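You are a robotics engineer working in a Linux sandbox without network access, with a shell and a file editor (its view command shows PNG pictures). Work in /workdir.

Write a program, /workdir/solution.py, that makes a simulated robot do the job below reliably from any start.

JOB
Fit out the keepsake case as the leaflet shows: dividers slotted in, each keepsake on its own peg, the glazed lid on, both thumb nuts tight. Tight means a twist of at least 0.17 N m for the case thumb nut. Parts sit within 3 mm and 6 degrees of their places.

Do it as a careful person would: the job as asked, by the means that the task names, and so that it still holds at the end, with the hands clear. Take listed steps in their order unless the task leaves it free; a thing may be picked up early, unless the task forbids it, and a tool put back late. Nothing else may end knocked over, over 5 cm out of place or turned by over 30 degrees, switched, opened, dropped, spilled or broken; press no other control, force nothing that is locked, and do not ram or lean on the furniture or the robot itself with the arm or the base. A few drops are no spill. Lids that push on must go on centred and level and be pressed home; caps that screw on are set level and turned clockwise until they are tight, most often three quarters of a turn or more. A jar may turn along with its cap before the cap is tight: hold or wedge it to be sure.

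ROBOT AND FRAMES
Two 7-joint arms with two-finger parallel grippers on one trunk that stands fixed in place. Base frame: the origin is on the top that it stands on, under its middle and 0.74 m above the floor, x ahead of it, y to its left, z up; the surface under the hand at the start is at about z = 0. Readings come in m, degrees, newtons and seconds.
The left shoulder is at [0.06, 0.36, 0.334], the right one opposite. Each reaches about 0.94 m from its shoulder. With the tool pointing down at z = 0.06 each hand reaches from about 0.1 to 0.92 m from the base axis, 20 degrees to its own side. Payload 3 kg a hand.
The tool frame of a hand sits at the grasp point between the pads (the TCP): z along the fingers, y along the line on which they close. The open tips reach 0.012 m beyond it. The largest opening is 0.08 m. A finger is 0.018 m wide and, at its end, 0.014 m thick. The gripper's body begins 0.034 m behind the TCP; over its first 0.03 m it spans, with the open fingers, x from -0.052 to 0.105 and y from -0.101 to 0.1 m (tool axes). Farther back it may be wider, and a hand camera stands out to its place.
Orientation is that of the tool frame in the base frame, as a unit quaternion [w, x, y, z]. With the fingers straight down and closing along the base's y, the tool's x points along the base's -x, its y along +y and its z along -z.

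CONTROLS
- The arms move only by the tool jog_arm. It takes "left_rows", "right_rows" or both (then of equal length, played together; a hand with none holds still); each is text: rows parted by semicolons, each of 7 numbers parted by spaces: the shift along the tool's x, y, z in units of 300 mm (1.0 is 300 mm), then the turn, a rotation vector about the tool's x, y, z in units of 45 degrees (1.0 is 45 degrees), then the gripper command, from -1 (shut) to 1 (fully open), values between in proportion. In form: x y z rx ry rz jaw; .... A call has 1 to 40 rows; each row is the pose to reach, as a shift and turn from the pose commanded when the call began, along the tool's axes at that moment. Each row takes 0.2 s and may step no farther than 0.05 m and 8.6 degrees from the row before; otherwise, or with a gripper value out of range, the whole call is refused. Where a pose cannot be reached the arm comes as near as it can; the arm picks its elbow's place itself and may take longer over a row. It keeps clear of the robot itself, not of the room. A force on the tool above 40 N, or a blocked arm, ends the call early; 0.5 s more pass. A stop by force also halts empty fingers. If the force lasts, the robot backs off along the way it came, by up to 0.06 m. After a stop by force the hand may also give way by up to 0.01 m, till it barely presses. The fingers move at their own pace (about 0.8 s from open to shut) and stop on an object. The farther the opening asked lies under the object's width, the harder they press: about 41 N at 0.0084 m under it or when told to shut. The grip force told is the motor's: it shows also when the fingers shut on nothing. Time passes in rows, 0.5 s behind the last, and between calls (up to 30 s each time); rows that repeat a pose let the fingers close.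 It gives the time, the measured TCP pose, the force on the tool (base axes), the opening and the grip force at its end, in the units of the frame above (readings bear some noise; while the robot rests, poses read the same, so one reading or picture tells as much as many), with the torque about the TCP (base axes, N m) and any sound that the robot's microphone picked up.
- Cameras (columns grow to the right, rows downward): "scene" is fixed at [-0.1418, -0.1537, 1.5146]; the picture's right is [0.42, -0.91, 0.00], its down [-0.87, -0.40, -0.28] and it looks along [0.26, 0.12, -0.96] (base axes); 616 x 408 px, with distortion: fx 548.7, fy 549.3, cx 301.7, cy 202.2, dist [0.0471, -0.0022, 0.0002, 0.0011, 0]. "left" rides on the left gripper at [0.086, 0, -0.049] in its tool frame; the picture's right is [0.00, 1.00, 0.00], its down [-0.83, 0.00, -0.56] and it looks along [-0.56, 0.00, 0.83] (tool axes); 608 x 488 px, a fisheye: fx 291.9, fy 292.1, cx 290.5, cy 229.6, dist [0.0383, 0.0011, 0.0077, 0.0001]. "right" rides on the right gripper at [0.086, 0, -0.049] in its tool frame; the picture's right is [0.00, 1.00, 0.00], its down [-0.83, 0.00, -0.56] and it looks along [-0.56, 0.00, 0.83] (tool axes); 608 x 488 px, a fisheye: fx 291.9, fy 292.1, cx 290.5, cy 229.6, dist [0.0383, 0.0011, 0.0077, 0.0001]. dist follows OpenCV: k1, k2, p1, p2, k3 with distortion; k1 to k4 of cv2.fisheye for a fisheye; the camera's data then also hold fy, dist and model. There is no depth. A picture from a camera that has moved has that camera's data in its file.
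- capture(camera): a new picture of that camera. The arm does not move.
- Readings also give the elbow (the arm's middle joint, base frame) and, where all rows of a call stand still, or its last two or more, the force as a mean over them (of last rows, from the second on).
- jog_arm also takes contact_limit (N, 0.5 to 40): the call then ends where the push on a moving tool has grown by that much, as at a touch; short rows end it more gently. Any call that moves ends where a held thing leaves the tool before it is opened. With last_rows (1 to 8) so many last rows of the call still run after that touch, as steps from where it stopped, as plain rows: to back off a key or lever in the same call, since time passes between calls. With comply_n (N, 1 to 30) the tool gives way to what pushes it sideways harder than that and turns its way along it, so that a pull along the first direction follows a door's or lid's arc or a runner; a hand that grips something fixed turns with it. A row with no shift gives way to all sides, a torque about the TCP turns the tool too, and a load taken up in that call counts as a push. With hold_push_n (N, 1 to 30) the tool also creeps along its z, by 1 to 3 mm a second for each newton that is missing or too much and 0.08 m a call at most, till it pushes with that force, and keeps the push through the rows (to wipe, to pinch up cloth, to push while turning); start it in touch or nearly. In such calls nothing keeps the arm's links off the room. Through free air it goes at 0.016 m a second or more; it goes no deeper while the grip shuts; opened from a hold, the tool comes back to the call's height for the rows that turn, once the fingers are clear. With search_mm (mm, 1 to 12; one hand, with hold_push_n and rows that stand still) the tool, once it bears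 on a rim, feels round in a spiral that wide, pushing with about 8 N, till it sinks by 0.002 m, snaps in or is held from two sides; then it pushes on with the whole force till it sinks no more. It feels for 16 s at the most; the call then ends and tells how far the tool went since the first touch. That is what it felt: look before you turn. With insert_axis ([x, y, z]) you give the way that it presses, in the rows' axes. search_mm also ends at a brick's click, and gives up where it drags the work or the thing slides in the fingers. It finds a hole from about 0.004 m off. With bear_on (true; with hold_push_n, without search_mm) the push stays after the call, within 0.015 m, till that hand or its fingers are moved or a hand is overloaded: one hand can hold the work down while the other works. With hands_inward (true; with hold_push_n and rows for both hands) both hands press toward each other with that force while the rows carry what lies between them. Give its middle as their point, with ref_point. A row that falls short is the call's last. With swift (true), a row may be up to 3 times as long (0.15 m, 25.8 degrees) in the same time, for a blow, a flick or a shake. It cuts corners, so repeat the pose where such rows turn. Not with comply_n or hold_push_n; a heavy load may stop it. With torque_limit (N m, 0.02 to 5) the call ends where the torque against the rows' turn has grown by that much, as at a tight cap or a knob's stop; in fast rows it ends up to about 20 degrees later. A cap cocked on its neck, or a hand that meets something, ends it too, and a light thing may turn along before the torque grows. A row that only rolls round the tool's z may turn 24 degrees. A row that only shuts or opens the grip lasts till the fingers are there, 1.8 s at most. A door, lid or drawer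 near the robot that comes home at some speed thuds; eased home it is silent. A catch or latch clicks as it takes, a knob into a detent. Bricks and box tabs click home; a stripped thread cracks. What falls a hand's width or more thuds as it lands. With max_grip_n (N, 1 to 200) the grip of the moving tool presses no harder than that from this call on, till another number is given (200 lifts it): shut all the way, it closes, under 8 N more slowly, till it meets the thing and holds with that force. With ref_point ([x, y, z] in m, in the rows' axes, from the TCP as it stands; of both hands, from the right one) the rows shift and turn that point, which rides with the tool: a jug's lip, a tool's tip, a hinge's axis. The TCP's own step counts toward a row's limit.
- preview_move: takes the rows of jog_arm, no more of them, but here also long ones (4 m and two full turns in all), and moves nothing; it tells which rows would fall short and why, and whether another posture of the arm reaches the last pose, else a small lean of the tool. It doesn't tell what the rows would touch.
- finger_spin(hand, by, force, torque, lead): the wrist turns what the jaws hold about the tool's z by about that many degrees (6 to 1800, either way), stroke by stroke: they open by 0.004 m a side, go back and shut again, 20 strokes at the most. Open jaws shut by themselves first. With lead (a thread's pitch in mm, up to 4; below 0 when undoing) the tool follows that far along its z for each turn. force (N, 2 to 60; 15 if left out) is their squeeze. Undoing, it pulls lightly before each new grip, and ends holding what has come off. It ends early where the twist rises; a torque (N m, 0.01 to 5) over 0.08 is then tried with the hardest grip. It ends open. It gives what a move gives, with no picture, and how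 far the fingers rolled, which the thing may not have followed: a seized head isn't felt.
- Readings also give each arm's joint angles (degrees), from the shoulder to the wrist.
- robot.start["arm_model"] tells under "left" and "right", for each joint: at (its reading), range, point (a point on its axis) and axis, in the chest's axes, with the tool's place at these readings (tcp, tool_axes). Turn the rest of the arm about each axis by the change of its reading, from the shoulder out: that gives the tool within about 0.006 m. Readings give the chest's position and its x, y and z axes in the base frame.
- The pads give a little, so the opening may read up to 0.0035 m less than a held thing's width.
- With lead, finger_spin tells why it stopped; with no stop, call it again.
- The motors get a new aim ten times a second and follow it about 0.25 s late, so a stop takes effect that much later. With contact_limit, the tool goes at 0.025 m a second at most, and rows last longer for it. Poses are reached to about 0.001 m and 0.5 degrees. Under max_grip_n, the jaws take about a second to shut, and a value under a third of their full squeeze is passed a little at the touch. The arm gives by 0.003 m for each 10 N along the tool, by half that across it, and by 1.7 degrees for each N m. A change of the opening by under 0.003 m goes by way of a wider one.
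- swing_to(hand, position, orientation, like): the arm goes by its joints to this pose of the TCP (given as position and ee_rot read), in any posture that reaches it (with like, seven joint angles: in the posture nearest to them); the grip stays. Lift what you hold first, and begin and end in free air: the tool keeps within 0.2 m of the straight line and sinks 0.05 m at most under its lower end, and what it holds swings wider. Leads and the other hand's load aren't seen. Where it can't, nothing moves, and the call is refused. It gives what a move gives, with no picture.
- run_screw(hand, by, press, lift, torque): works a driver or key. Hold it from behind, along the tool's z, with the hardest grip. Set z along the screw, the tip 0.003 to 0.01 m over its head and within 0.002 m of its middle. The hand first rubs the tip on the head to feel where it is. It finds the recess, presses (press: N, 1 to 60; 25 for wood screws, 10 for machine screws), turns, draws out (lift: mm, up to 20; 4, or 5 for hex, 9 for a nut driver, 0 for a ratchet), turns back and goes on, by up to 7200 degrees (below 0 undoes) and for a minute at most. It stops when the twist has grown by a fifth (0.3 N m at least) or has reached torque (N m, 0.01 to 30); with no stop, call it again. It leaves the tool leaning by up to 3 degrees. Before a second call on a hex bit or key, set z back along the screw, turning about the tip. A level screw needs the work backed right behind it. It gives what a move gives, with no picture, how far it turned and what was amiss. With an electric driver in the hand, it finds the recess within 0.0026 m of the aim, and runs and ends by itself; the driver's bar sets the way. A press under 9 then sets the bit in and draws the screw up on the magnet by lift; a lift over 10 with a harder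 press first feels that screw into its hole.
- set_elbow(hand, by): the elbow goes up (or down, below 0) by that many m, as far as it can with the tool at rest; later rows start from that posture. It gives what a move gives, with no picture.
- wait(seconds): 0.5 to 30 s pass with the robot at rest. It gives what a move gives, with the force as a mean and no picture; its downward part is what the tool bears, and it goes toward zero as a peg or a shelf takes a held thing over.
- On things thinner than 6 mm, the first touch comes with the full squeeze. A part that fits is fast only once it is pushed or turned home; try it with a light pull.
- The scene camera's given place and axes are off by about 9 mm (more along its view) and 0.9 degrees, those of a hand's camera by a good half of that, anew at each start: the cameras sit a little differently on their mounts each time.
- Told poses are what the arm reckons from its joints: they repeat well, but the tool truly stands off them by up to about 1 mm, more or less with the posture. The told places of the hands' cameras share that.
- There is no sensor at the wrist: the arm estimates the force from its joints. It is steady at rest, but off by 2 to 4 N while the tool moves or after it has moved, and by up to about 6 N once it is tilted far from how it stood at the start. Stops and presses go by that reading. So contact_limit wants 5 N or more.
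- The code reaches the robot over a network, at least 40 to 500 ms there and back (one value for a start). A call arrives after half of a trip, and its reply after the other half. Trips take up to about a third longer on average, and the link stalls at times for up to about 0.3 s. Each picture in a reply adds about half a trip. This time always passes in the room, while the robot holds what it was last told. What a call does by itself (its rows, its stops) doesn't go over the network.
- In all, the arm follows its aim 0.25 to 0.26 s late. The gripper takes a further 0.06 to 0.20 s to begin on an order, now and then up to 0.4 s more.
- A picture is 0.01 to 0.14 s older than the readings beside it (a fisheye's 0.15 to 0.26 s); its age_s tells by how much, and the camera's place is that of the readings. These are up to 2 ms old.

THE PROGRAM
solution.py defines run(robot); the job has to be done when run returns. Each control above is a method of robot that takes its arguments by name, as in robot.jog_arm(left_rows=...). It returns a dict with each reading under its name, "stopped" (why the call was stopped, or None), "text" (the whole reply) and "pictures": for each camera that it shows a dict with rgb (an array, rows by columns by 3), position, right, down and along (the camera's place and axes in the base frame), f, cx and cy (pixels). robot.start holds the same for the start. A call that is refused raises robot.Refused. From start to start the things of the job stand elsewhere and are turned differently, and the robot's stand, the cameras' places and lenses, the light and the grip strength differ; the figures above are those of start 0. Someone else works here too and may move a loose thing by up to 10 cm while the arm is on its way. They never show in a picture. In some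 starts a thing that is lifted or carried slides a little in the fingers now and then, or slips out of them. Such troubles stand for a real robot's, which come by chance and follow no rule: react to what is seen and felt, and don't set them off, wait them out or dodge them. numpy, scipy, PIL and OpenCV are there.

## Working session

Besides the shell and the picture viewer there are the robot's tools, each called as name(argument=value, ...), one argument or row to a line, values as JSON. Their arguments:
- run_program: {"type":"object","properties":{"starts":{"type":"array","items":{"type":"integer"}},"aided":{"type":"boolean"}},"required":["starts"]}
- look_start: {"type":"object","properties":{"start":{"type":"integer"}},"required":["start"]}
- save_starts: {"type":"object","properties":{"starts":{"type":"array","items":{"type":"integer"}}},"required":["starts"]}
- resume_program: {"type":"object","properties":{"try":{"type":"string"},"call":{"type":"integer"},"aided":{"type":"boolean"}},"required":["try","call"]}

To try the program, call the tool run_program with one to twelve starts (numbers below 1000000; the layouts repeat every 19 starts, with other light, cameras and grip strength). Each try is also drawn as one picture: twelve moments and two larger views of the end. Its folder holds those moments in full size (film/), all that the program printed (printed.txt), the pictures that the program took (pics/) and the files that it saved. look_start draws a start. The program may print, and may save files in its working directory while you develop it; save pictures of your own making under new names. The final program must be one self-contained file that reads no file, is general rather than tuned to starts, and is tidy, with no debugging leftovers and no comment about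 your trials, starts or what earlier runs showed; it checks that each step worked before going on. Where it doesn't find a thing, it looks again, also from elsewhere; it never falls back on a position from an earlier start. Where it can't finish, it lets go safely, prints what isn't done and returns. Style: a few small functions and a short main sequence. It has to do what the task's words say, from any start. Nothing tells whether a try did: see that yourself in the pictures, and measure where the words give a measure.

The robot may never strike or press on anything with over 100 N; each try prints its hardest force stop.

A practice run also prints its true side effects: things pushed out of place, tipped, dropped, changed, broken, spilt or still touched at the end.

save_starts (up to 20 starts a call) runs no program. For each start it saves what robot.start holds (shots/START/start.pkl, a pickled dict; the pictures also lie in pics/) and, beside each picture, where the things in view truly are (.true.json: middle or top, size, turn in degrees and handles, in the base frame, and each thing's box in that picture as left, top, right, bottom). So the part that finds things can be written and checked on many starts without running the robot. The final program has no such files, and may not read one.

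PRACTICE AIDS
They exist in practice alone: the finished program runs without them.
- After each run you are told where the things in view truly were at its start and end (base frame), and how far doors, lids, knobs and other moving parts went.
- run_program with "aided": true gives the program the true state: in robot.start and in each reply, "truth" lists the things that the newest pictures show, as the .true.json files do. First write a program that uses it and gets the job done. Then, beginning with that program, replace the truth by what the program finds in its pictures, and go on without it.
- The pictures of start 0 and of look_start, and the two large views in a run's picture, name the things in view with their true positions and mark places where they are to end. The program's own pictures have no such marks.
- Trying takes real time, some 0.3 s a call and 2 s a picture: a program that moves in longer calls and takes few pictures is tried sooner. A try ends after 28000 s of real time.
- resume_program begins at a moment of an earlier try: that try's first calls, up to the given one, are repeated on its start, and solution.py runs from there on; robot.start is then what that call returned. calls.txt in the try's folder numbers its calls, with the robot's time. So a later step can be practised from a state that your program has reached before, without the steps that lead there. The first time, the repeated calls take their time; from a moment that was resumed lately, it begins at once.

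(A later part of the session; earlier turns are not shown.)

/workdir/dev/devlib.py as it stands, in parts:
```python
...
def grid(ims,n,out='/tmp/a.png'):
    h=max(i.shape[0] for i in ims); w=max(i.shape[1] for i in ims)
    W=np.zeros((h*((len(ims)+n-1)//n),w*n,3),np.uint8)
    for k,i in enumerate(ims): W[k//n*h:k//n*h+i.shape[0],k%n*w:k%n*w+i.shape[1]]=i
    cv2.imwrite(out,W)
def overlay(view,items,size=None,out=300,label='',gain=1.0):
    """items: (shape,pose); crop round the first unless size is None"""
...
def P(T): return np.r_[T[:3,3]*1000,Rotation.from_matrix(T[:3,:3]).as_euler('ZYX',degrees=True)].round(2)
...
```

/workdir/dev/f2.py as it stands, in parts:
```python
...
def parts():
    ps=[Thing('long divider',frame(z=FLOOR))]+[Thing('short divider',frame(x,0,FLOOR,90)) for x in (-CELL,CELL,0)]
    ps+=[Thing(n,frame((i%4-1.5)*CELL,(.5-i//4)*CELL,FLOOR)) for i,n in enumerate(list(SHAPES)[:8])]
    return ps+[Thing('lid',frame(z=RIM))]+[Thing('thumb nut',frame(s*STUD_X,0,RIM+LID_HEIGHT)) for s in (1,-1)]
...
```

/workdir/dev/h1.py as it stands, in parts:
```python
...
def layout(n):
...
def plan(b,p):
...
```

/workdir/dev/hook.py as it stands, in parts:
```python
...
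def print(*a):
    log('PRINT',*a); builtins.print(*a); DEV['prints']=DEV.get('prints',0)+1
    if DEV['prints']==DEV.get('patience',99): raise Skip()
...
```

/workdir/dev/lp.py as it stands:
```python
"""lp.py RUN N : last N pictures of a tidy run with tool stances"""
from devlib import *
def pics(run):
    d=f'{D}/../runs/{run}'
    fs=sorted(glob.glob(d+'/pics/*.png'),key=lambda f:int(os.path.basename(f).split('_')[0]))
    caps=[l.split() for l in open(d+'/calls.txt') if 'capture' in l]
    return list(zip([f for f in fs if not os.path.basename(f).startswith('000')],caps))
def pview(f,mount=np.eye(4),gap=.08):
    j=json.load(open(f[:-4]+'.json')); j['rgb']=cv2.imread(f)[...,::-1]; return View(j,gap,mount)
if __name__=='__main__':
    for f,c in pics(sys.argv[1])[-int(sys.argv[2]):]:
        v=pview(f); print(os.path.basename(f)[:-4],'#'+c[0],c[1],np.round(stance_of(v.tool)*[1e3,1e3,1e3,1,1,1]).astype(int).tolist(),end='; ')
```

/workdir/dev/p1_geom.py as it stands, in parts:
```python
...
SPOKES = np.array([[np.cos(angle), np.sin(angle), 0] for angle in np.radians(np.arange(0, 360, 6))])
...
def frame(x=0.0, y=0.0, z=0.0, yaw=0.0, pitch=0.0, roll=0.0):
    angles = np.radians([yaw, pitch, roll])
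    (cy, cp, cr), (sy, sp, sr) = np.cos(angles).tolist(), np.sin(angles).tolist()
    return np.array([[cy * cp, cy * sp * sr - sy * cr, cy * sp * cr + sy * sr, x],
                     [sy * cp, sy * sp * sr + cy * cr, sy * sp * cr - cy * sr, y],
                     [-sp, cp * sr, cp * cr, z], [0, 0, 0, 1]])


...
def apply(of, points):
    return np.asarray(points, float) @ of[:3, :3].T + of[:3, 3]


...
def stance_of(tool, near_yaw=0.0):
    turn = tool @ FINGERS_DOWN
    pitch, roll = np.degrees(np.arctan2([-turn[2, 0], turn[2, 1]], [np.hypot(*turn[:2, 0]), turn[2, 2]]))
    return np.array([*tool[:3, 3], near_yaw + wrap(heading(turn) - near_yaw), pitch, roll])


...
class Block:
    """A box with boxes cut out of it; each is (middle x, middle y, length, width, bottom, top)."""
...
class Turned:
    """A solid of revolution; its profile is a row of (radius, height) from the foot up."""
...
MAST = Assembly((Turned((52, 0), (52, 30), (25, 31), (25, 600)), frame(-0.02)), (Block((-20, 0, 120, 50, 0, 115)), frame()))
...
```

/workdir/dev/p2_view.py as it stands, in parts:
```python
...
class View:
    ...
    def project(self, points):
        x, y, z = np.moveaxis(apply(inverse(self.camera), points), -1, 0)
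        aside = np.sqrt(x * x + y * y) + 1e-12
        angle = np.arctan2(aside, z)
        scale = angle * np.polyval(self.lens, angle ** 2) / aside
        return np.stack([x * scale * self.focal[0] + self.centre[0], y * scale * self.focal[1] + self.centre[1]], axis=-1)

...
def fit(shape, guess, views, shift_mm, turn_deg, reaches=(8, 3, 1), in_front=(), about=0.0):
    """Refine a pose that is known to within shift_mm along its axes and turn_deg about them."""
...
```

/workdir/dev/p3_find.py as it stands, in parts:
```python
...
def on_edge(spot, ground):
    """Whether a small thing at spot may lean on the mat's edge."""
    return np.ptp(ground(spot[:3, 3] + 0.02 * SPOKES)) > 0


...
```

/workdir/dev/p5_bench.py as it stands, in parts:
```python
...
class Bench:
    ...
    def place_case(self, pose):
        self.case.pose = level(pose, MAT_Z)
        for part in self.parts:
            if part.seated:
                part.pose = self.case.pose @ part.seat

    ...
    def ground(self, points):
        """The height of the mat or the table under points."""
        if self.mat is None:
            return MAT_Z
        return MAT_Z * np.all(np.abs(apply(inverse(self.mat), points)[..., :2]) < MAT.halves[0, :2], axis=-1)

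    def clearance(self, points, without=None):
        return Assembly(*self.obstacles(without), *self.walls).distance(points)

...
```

View /workdir/runs/036_start1024/film.png

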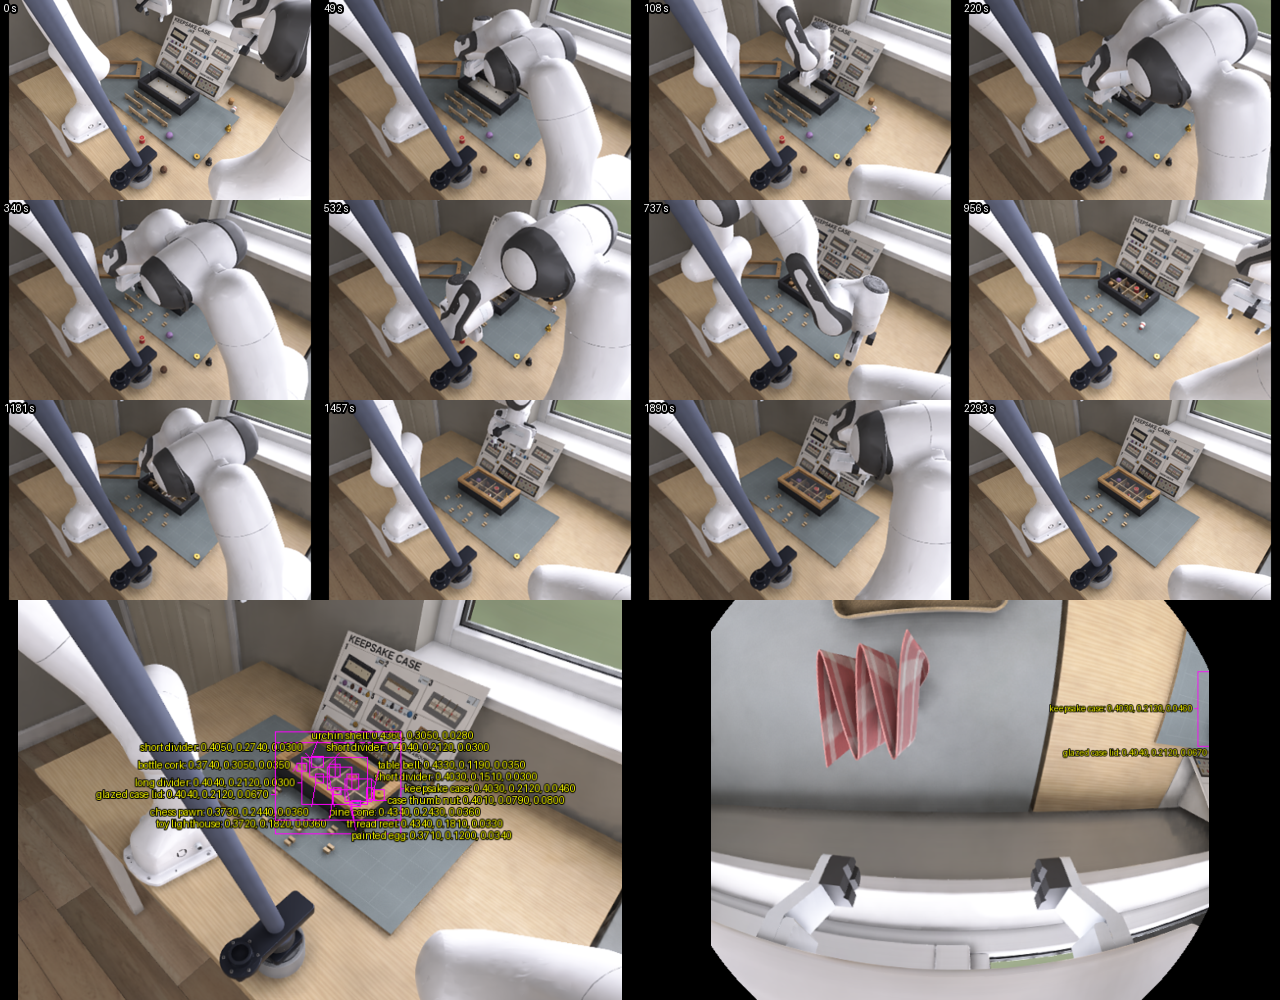

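```bash
cd /workdir/runs/036_start1024/pics; python - <<'E'
import cv2,numpy as np
n=['633_right','716_right','721_right','725_right','887_right','905_left']
im=[cv2.imread(x+'.png') for x in n]
cv2.imwrite('/tmp/a.png',np.vstack([np.hstack(im[:3]),np.hstack(im[3:])]))
E
```

```text
(no output)
```

View /tmp/a.png

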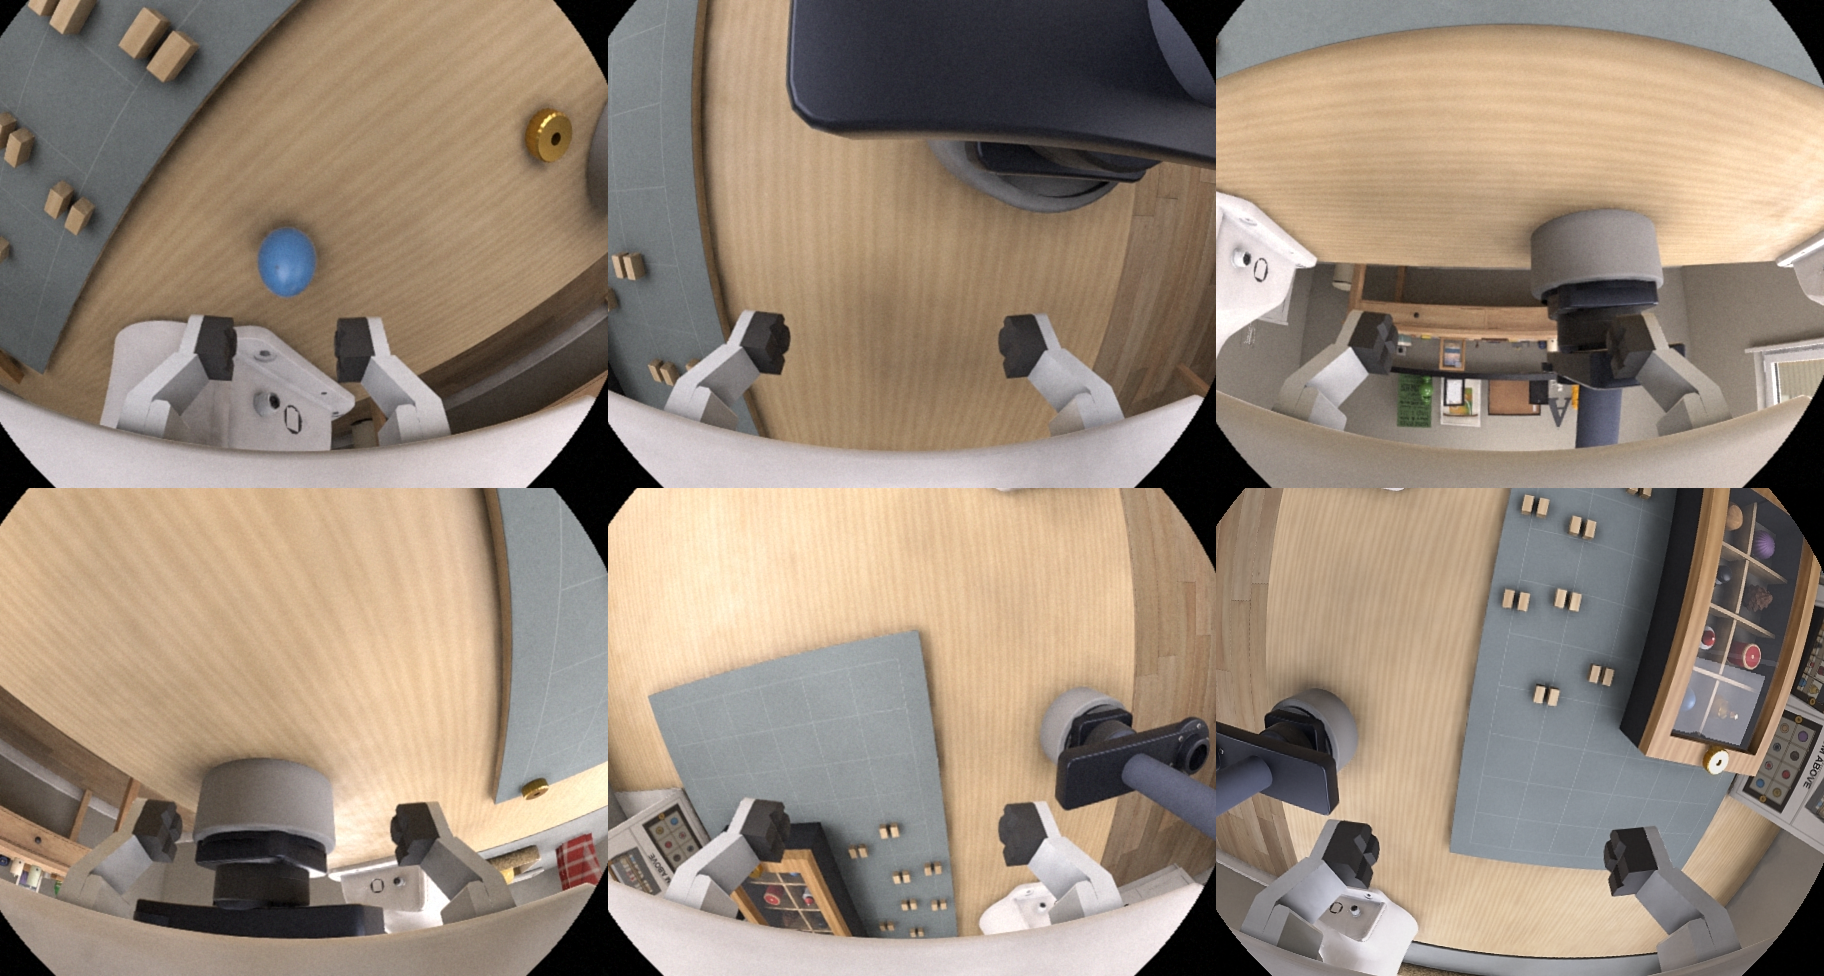

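```bash
cd /workdir/dev; nproc; free -g | head -2; cat devlib.py | head -30; cat > h3.py <<'E'
"""h3.py SEED N: how often a moved thing has no grip"""
from h1 import *
rng=np.random.default_rng(int(sys.argv[1]))
L={}
for k in range(int(sys.argv[2])):
    n=int(rng.integers(19)); b=layout(n)
    i=int(rng.choice([4,5,6,7,8,9,10,11,13,14])); p=b.parts[i]
    if p.pose is None: continue
    for q in b.parts[:i]: q.seated=True
    b.place_case(b.case.pose)
    old=p.pose
    for t in range(30):
        a=rng.uniform(0,2*np.pi); d=rng.uniform(.05,.1); xy=old[:2,3]+d*np.array([np.cos(a),np.sin(a)])
        pose=frame(*xy,float(b.ground(np.r_[xy,0])))
        if xy[0]>-.03 and not on_edge(pose,b.ground) and b.clearance(apply(pose,p.kind.skin),p).min()>.002 and -.42<xy[1]<.72: break
    else: continue
    p.pose=pose; how,m=plan(b,p)
    print(n,i,*(xy*1e3).round().astype(int),how,'%.1f'%m[0].cost if m else 99,'%.0f'%(1e3*b.clearance(apply(pose,p.kind.skin),p).min()),flush=True)
E
export OMP_NUM_THREADS=1 OPENBLAS_NUM_THREADS=1; for s in $(seq 1 $(nproc)); do timeout 170 python h3.py $s 400 > /tmp/mc$s.txt & done; wait; cat /tmp/mc*.txt | awk '{print $5}' | sort | uniq -c; grep -h NONE /tmp/mc*.txt
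```

```text
2
               total        used        free      shared  buff/cache   available
Mem:               3           0           3           0           0           3
import pickle, glob, sys, time, json, os
D=os.path.dirname(os.path.abspath(__file__))
for f in sorted(glob.glob(D+'/p[0-9]_*.py')): exec(compile(open(f).read(),f,'exec'))
np.set_printoptions(precision=4,suppress=True,linewidth=200)
def grid(ims,n,out='/tmp/a.png'):
    h=max(i.shape[0] for i in ims); w=max(i.shape[1] for i in ims)
    W=np.zeros((h*((len(ims)+n-1)//n),w*n,3),np.uint8)
    for k,i in enumerate(ims): W[k//n*h:k//n*h+i.shape[0],k%n*w:k%n*w+i.shape[1]]=i
    cv2.imwrite(out,W)
def overlay(view,items,size=None,out=300,label='',gain=1.0):
    """items: (shape,pose); crop round the first unless size is None"""
    pts=[view.project(apply(p,edge_scan(s,p,view)[0])) for s,p in items]
    if size is None: o=np.zeros(2); sc=out/608; w,h=608,488
    else:
        s,p=items[0]; c=apply(p,[0,0,getattr(s,'height',0.02)/2]); w=h=size/np.linalg.norm(c-view.camera[:3,3])*300; o=view.project(c)-w/2; sc=out/w
    im=cv2.warpAffine(view.image[...,::-1],np.array([[sc,0,-o[0]*sc],[0,sc,-o[1]*sc]]),(int(w*sc),int(h*sc)),flags=cv2.INTER_CUBIC)
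    im=(255*(np.clip(im,0,255)/255)**(1/gain)).astype(np.uint8)
    for q,col in zip(pts,itertools.cycle([(0,255,0),(0,0,255),(255,255,0)])):
        for p in q: cv2.circle(im,tuple(np.round((p-o)*sc*16).astype(int)),12,col,-1,cv2.LINE_AA,4)
    im=np.ascontiguousarray(im[::-1,::-1]); cv2.putText(im,label,(3,13),0,.45,(0,255,255),1); return im
def P(T): return np.r_[T[:3,3]*1000,Rotation.from_matrix(T[:3,:3]).as_euler('ZYX',degrees=True)].round(2)
def true_pose(t): return frame(*t['centre'][:2],t['foot_top_z'][0],t['yaw'])
def load(path):
    s=pickle.load(open(path,'rb')); T={}
    for c in s.values():
        for t in c.get('truth') or []: T.setdefault(t['name'],[]); (t not in T[t['name']]) and T[t['name']].append(t)
    return s,T

def loadrun(run):
    d=pickle.load(open(f'{D}/../runs/{run}/shots.pkl','rb'))
     41 
      9 NONE
    182 direct
     17 slant
6 13 146 302 NONE 99 14
8 13 146 -274 NONE 99 32
5 7 664 -160 NONE 99 26
15 5 162 -342 NONE 99 13
10 6 33 -42 NONE 99 2
4 13 75 257 NONE 99 8
18 13 83 -243 NONE 99 17
5 4 119 -274 NONE 99 12
6 13 57 242 NONE 99 11
```

```bash
cd /workdir/dev; mkdir -p bak/036 && cp p[0-9]_*.py bak/036/; cat ed.py; cat p2_view.py | head -70; export OMP_NUM_THREADS=1; python - <<'E'
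from lp import *
ims=[]
for n in ['633_right','905_left','725_right','887_right','721_right','716_right']:
    v=pview(f'../runs/036_start1024/pics/{n}.png'); im=np.ascontiguousarray(v.image[...,::-1]).copy()
    def draw(pts,col):
        for p in v.project(pts):
            if np.all(np.abs(p)<2000): cv2.circle(im,tuple(np.int32(p)),1,col,-1)
    for c in ([.06,.36,0],[.06,-.36,0]):
        draw(c+.078*SPOKES,(0,255,0)); draw(c+.104*SPOKES,(0,0,255))
    draw([-.02,0,0]+.052*SPOKES,(0,255,0)); draw([-.02,0,.03]+.052*SPOKES,(0,255,255)); draw([-.02,0,0]+.066*SPOKES,(0,0,255))
    draw(MAST.members[1][0].points,(255,255,0))
    ims.append(im)
grid(ims,3)
E
```

```text
def sub(f,a,b):
    s=open(f).read(); assert s.count(a)==1,(f,a,s.count(a)); open(f,'w').write(s.replace(a,b))
def fn(f,name,text,indent=''):
    """replace def name in file f by text ('' deletes)"""
    import re
    s=open(f).read(); m=re.search(r'^%sdef %s\(.*?(?=\n\n%s%s\S|\Z)'%(indent,name,'' if indent else '\n',indent) if not indent else r'^%sdef %s\(.*?(?=\n\n    def |\n\n    @|\n\n\n|\Z)'%(indent,name),s,re.S|re.M); assert m,(f,name)
    end=m.end()
    if not text:
        while s[end:end+1]=='\n': end+=1
    open(f,'w').write(s[:m.start()]+text.strip('\n')+('\n' if end==len(s) and text else '')+s[end:])


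# ---------------------------------------------------------------- pictures

CAMERA_MOUNT = frame(0.086, 0, -0.049) @ frame(pitch=-34.2) @ frame(yaw=90)


def finger_thickness(z):
    """A finger's thickness at a place along the tool's z."""
    return np.interp(z, [-0.021, -0.005], [0.0236, 0.013])


class View:
    """A picture of a hand's fisheye camera; error is how the camera really sits on its mount."""

    def __init__(self, picture, gap, error):
        self.image = picture["rgb"].astype(np.float32)
        self.focal = np.array([picture["f"], picture["fy"]])
        self.centre = np.array([picture["cx"], picture["cy"]])
        self.lens = [*picture["dist"][::-1], 1.0]
        self.told = frame(*picture["position"])
        self.told[:3, :3] = Rotation.from_matrix(np.c_[picture["right"], picture["down"], picture["along"]]).as_matrix()
        self.tool = self.told @ inverse(CAMERA_MOUNT)
        self.camera = self.told @ error
        self.gap = gap

    def project(self, points):
        x, y, z = np.moveaxis(apply(inverse(self.camera), points), -1, 0)
        aside = np.sqrt(x * x + y * y) + 1e-12
        angle = np.arctan2(aside, z)
        scale = angle * np.polyval(self.lens, angle ** 2) / aside
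        return np.stack([x * scale * self.focal[0] + self.centre[0], y * scale * self.focal[1] + self.centre[1]], axis=-1)

    def sees(self, points):
        """Whether points are in the picture and not behind the hand itself."""
        pixels = self.project(points)
        seen = np.all((pixels > 4) & (pixels < np.array(self.image.shape[1::-1]) - 5), axis=-1)
        seen &= np.linalg.norm((pixels - self.centre) / self.focal, axis=-1) < 1.08
        eye = apply(inverse(self.tool), self.camera[:3, 3])
        way = apply(inverse(self.tool), points) - eye
        for x in (-0.009, -0.003, 0.003, 0.009):
            share = (x - eye[0]) / np.minimum(way[..., 0], -1e-9)
            out, z = np.abs(eye[1] + share * way[..., 1]) - self.gap / 2, eye[2] + share * way[..., 2]
            finger = (out > -MM) & (out < finger_thickness(z) + 3 * MM) & (z < 0.013)
            seen &= ~((share < 1) & (finger | (z < -0.031)))
        return seen


def sample(image, pixels):
    flat = pixels.reshape(-1, pixels.shape[-2], 2).astype(np.float32)
    return cv2.remap(image, flat, None, cv2.INTER_LINEAR).reshape(pixels.shape[:-1] + image.shape[2:])


# ---------------------------------------------------------------- fitting shapes to edges

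Fit = namedtuple("Fit", "pose support count")
SCAN = np.arange(-24, 24.1, 0.25)


def edge_scan(shape, pose, view, in_front=()):
    """The shape's visible edge points, their picture normals, and the edge strength along those."""
    eye = apply(inverse(pose), view.camera[:3, 3])
    points, tangents = shape.edges(eye)
    seen = view.sees(apply(pose, points))
    seen[seen] = ~blocked(shape, points[seen], eye)
    for other, other_pose in in_front:
        into = inverse(other_pose) @ pose
        seen[seen] = ~blocked(other, apply(into, points[seen]), apply(into, eye), 0.15)
    points, tangents = points[seen], tangents[seen]
    if len(points) < 3:
```

View /tmp/a.png

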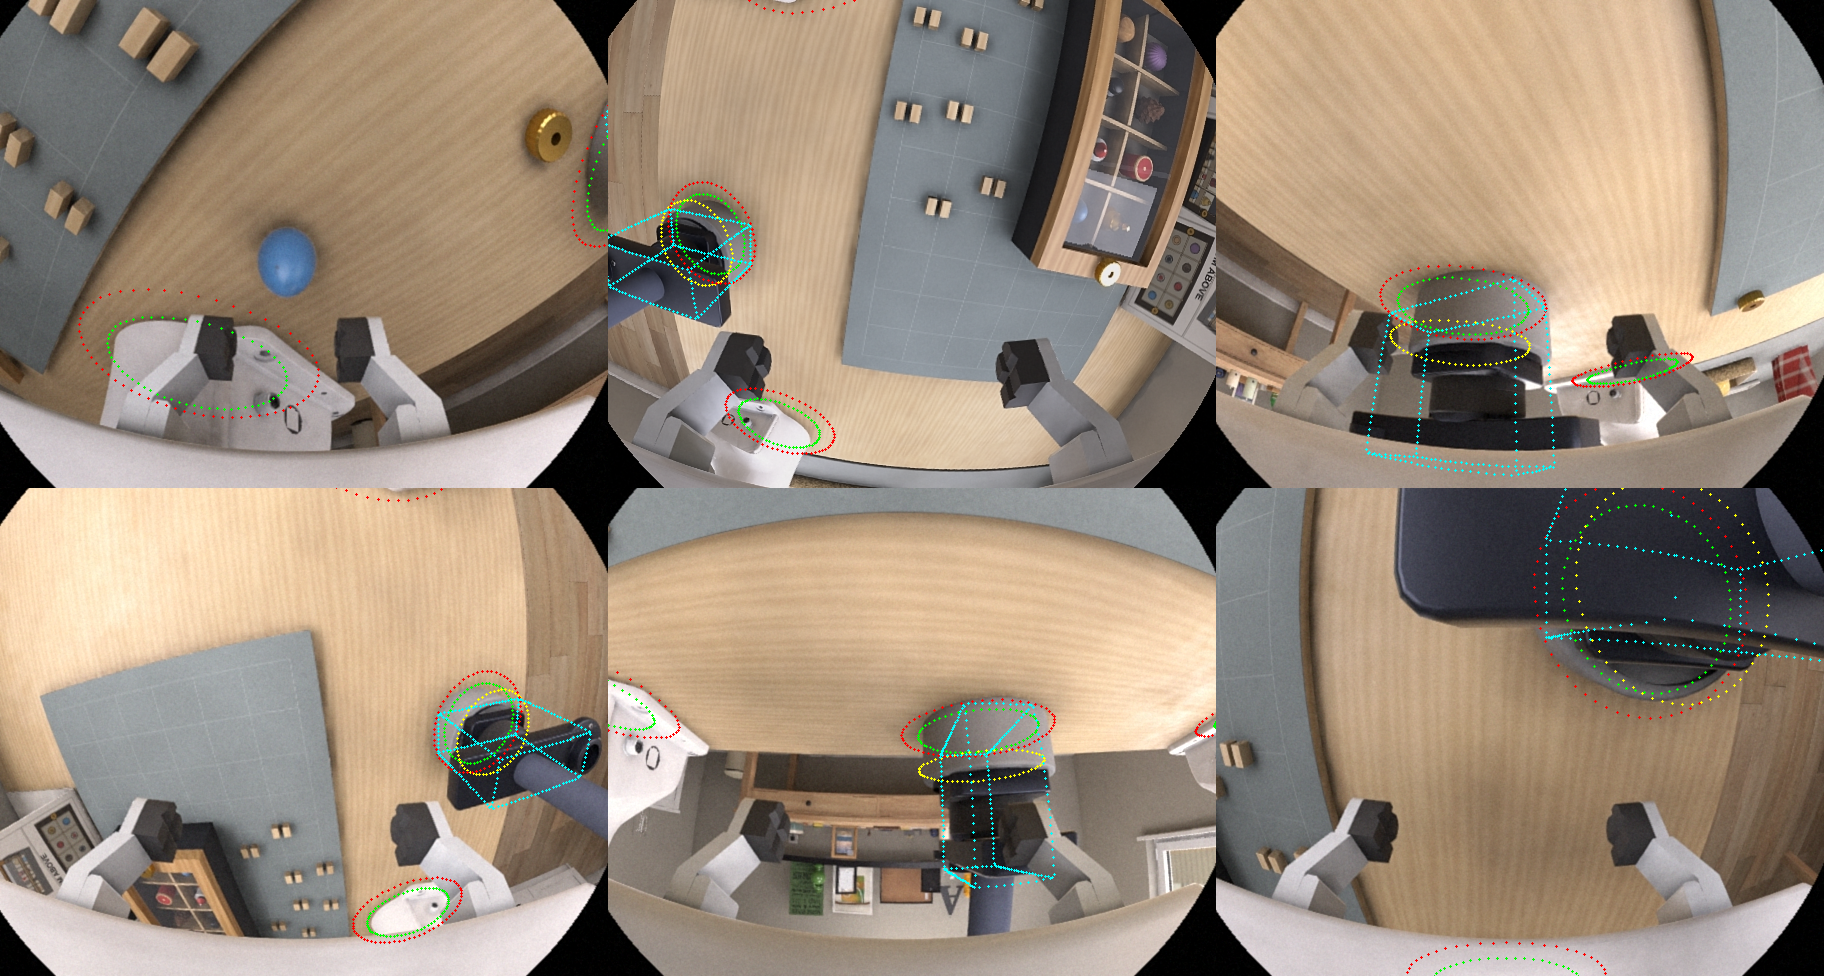

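```bash
cd /workdir/dev; export OMP_NUM_THREADS=1; python - <<'E'
from lp import *
vs=[pview(f'../runs/036_start1024/pics/{n}.png') for n in ['905_left','725_right','887_right','721_right']]
for r in (42,45,48,50):
  for h in (35,40,45,50):
    f=fit(Turned((r,0),(r,h)),frame(0,0,0),vs,(5,5,.1),(.01,.01,.01),(14,5,2))
    print(r,h,P(f.pose)[:3],round(f.support,2))
Pp=pics('036_start1025'); ims=[]
for f,c in Pp:
    v=pview(f); s=stance_of(v.tool)
    if int(c[0])>600 and np.hypot(*s[:2])<.16 and len(ims)<6:
        print(f,c,np.round(s*[1e3,1e3,1e3,1,1,1])); ims.append(v.image[...,::-1].astype(np.uint8))
grid(ims,3)
E
```

```text
42 35 [ 5.06 -5.43 -0.01] 0.45
42 40 [ 4.87 -5.54 -0.01] 0.44
42 45 [ 7.56  2.1  -0.03] 0.45
42 50 [ 7.6   2.3  -0.03] 0.44
45 35 [6.02 5.86 0.02] 0.45
45 40 [6.02 5.95 0.04] 0.46
45 45 [ 5.95  5.85 -0.  ] 0.46
45 50 [5.95 5.85 0.02] 0.46
48 35 [ 0.36  3.86 -0.05] 0.43
48 40 [ 1.33  4.59 -0.02] 0.47
48 45 [ 0.62  4.41 -0.04] 0.46
48 50 [ 0.54  4.4  -0.02] 0.46
50 35 [-1.54 -0.09 -0.06] 0.59
50 40 [-1.58 -0.07 -0.05] 0.61
50 45 [-1.52 -0.   -0.08] 0.59
50 50 [-1.47  0.02 -0.07] 0.58Traceback (most recent call last):
  File "<stdin>", line 12, in <module>
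  File "/workdir/dev/devlib.py", line 6, in grid
    h=max(i.shape[0] for i in ims); w=max(i.shape[1] for i in ims)
ValueError: max() iterable argument is empty
```

View /tmp/a.png

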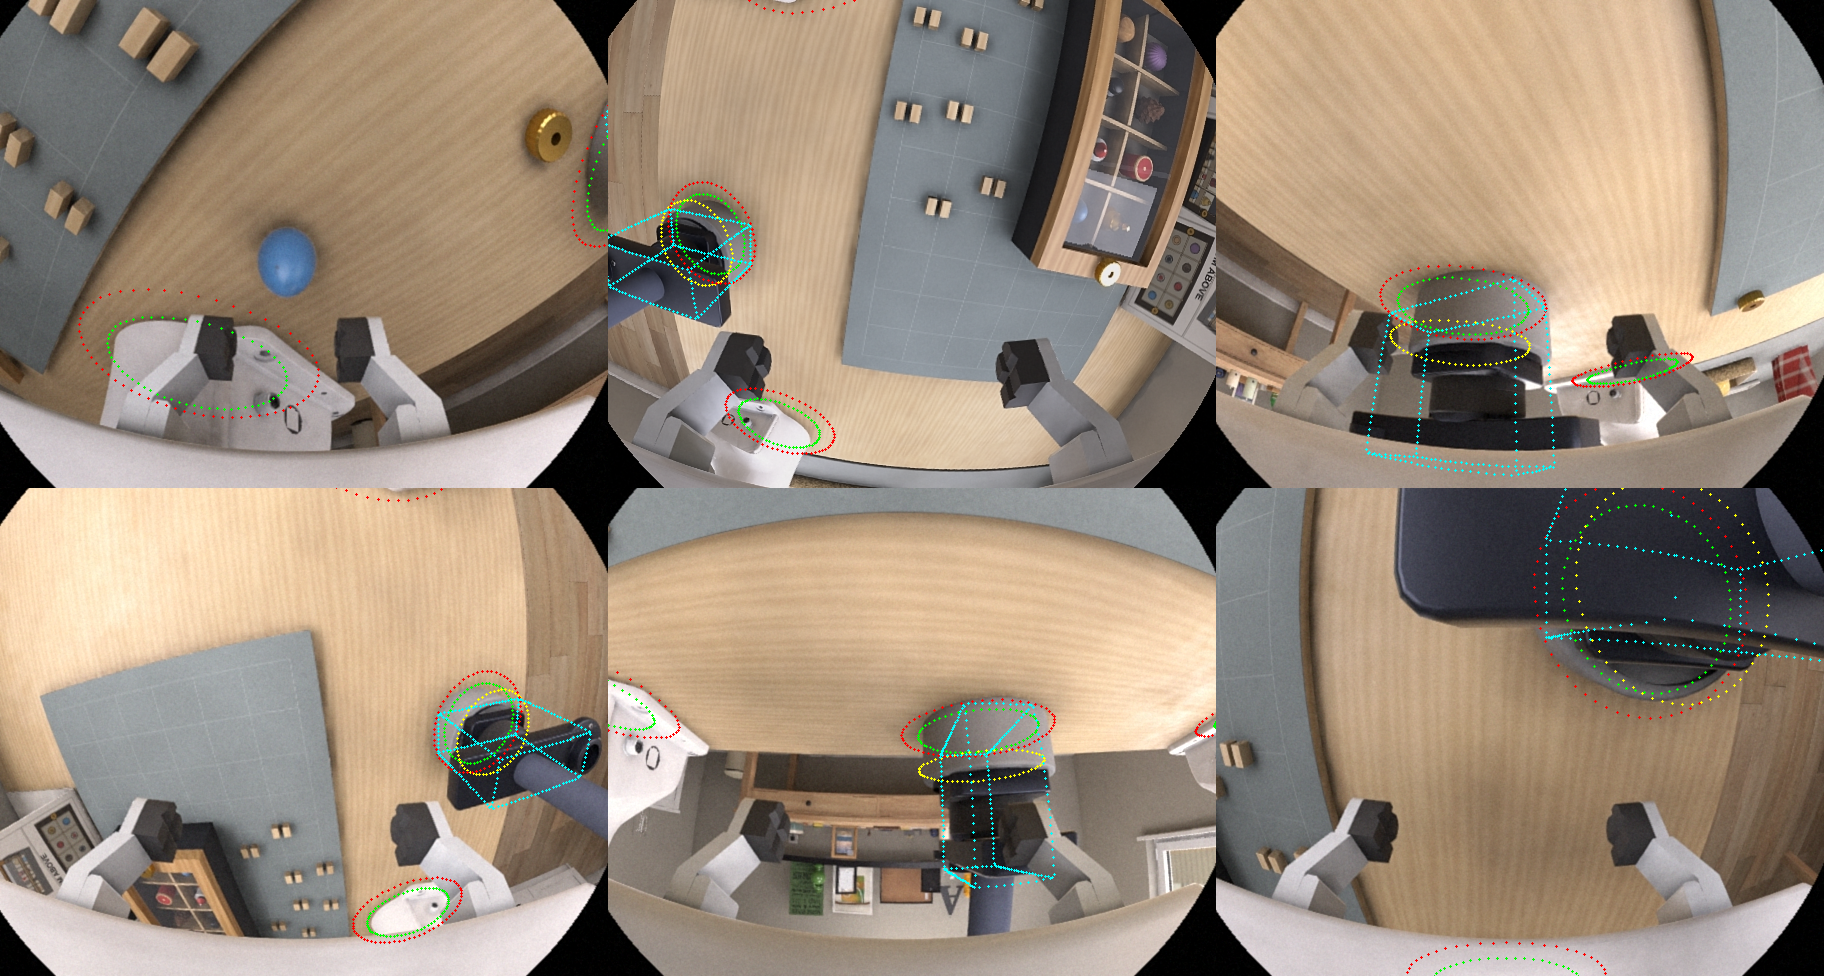

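```bash
cd /workdir/dev; export OMP_NUM_THREADS=1; python - <<'E'
from lp import *
Pp=pics('036_start1025'); ims=[]; rows=[]
for f,c in Pp:
    v=pview(f); s=stance_of(v.tool)
    if np.hypot(*s[:2])<.2: rows.append((os.path.basename(f),c[:2],np.round(s*[1e3,1e3,1e3,1,1,1]).tolist(),v))
for r in rows: print(r[:3])
grid([r[3].image[...,::-1].astype(np.uint8) for r in rows[-6:]],3)
E
```

```text
('154_left.png', ['127', '261.2'], [198.0, -7.0, 144.0, -90.0, 0.0, 0.0])
('157_left.png', ['130', '265.4'], [198.0, -7.0, 75.0, -90.0, 0.0, 0.0])
('160_left.png', ['133', '270.4'], [198.0, -8.0, 34.0, -90.0, 0.0, 0.0])
('424_left.png', ['379', '740.8'], [109.0, -40.0, 142.0, 180.0, 0.0, -0.0])
('427_left.png', ['382', '745.5'], [109.0, -41.0, 71.0, 180.0, 0.0, -0.0])
('430_left.png', ['385', '750.6'], [109.0, -41.0, 31.0, 180.0, 0.0, -0.0])
('562_left.png', ['511', '1001.4'], [91.0, -115.0, 125.0, -105.0, -0.0, -0.0])
('565_left.png', ['514', '1005.6'], [92.0, -116.0, 55.0, -105.0, 0.0, -0.0])
('571_left.png', ['520', '1015.6'], [92.0, -115.0, 74.0, -180.0, 0.0, 0.0])
('575_left.png', ['524', '1024.5'], [92.0, -117.0, 75.0, -30.0, -0.0, -0.0])
('580_left.png', ['529', '1033.7'], [138.0, -89.0, 90.0, -150.0, -32.0, 0.0])
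('587_left.png', ['535', '1046.7'], [61.0, -80.0, 90.0, 150.0, -32.0, 0.0])
('591_left.png', ['539', '1051.8'], [70.0, -54.0, 155.0, -180.0, -20.0, -0.0])
('625_left.png', ['572', '1103.5'], [73.0, -55.0, 153.0, -179.0, -20.0, -0.0])
('636_left.png', ['583', '1130.9'], [68.0, -52.0, 89.0, -180.0, -32.0, -0.0])
```

View /tmp/a.png

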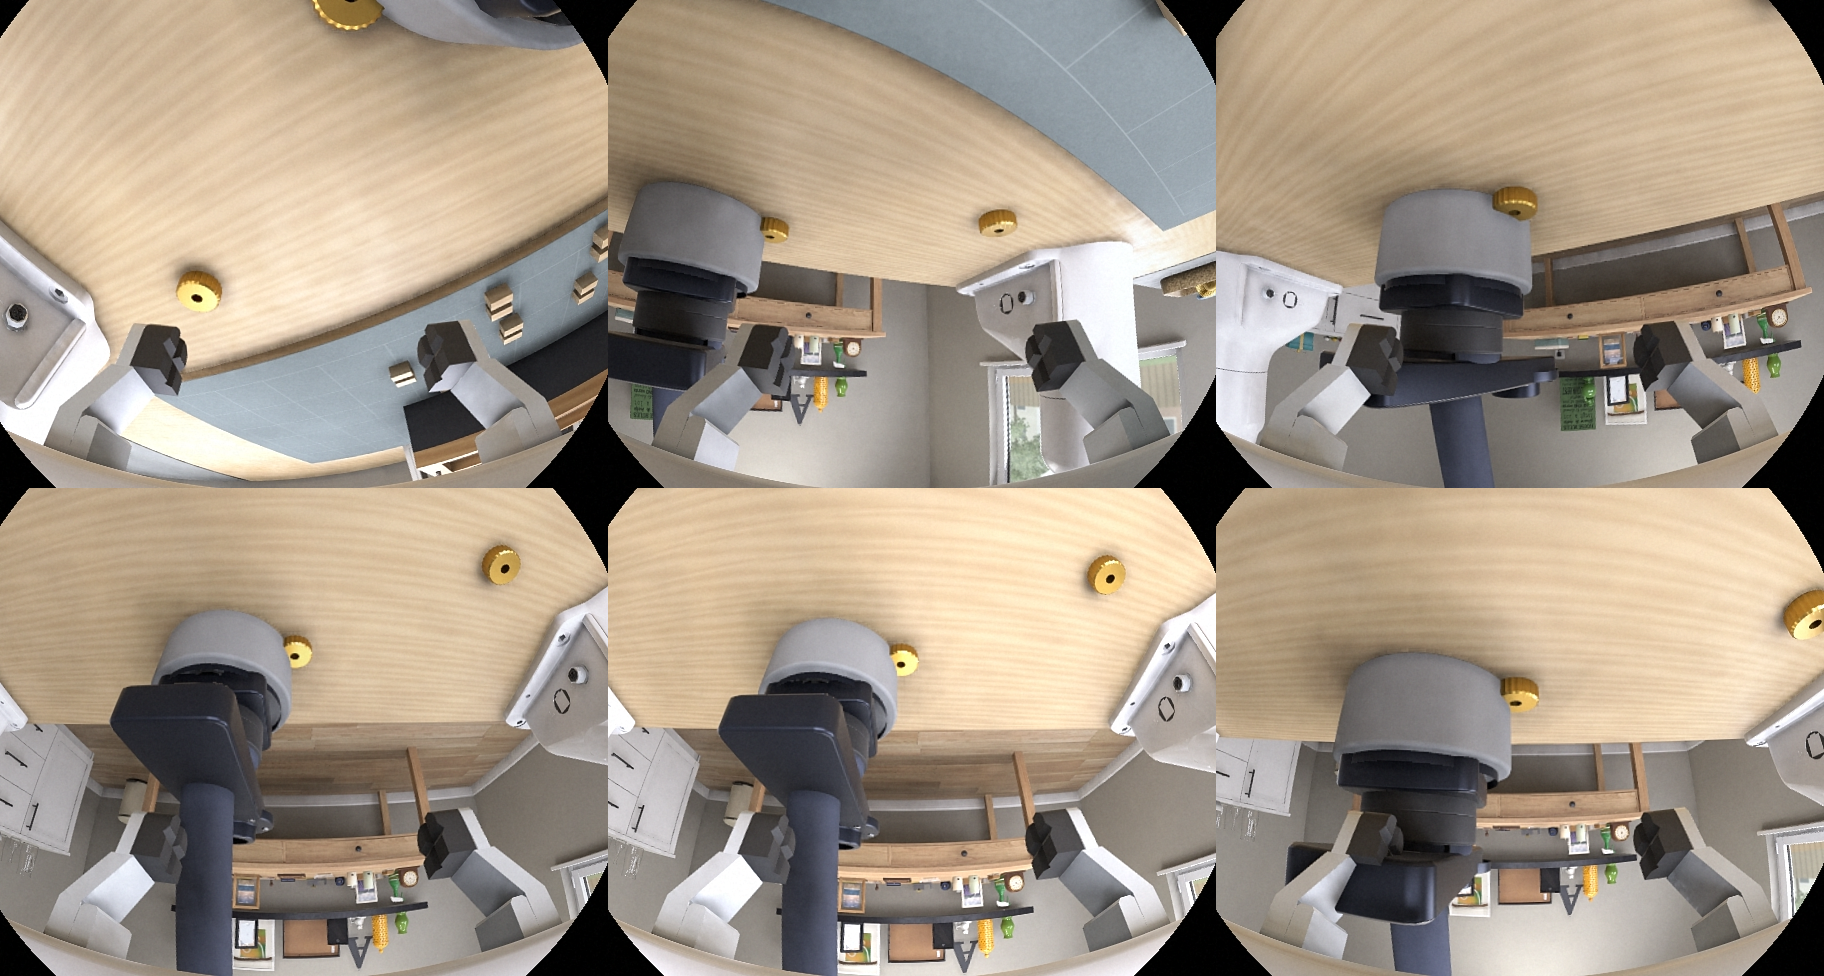

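```bash
cd /workdir/dev; export OMP_NUM_THREADS=1; python - <<'E'
from lp import *
vs=[pview(f'../runs/036_start1024/pics/{n}.png') for n in ['905_left','887_right','716_right']]+[pview(f'../runs/036_start1025/pics/{n}.png') for n in ['587_left','591_left','636_left']]
best=[]
for xf,w,top,th in itertools.product((50,60,70,80),(50,60,70),(100,110,120),(15,25)):
    B=Block((xf-75,0,150,w,top-th,top))
    f=fit(B,frame(),vs,(4,4,4),(.01,.01,3),(10,3))
    best.append((round(f.support,2),xf,w,top,th,P(f.pose).round().tolist(),B,f.pose))
best.sort(key=lambda b:-b[0])
for b in best[:6]: print(b[:6])
grid([overlay(v,[(best[0][6],best[0][7]),(Turned((50,0),(50,42)),frame()),(Turned((13,110),(13,400)),frame(-.02))],None,608) for v in vs],3)
E
```

```text
(np.float64(0.56), 50, 50, 110, 25, [-2.0, -4.0, 2.0, 0.0, 0.0, 0.0])
(np.float64(0.54), 60, 50, 110, 25, [2.0, -4.0, 2.0, 0.0, -0.0, 0.0])
(np.float64(0.52), 50, 60, 110, 25, [-2.0, 1.0, 2.0, -0.0, 0.0, 0.0])
(np.float64(0.51), 70, 50, 110, 25, [5.0, -4.0, 2.0, 0.0, 0.0, -0.0])
(np.float64(0.51), 80, 50, 110, 25, [-4.0, -4.0, 2.0, 0.0, -0.0, 0.0])
(np.float64(0.5), 60, 60, 110, 25, [3.0, 1.0, 2.0, -0.0, 0.0, -0.0])
```

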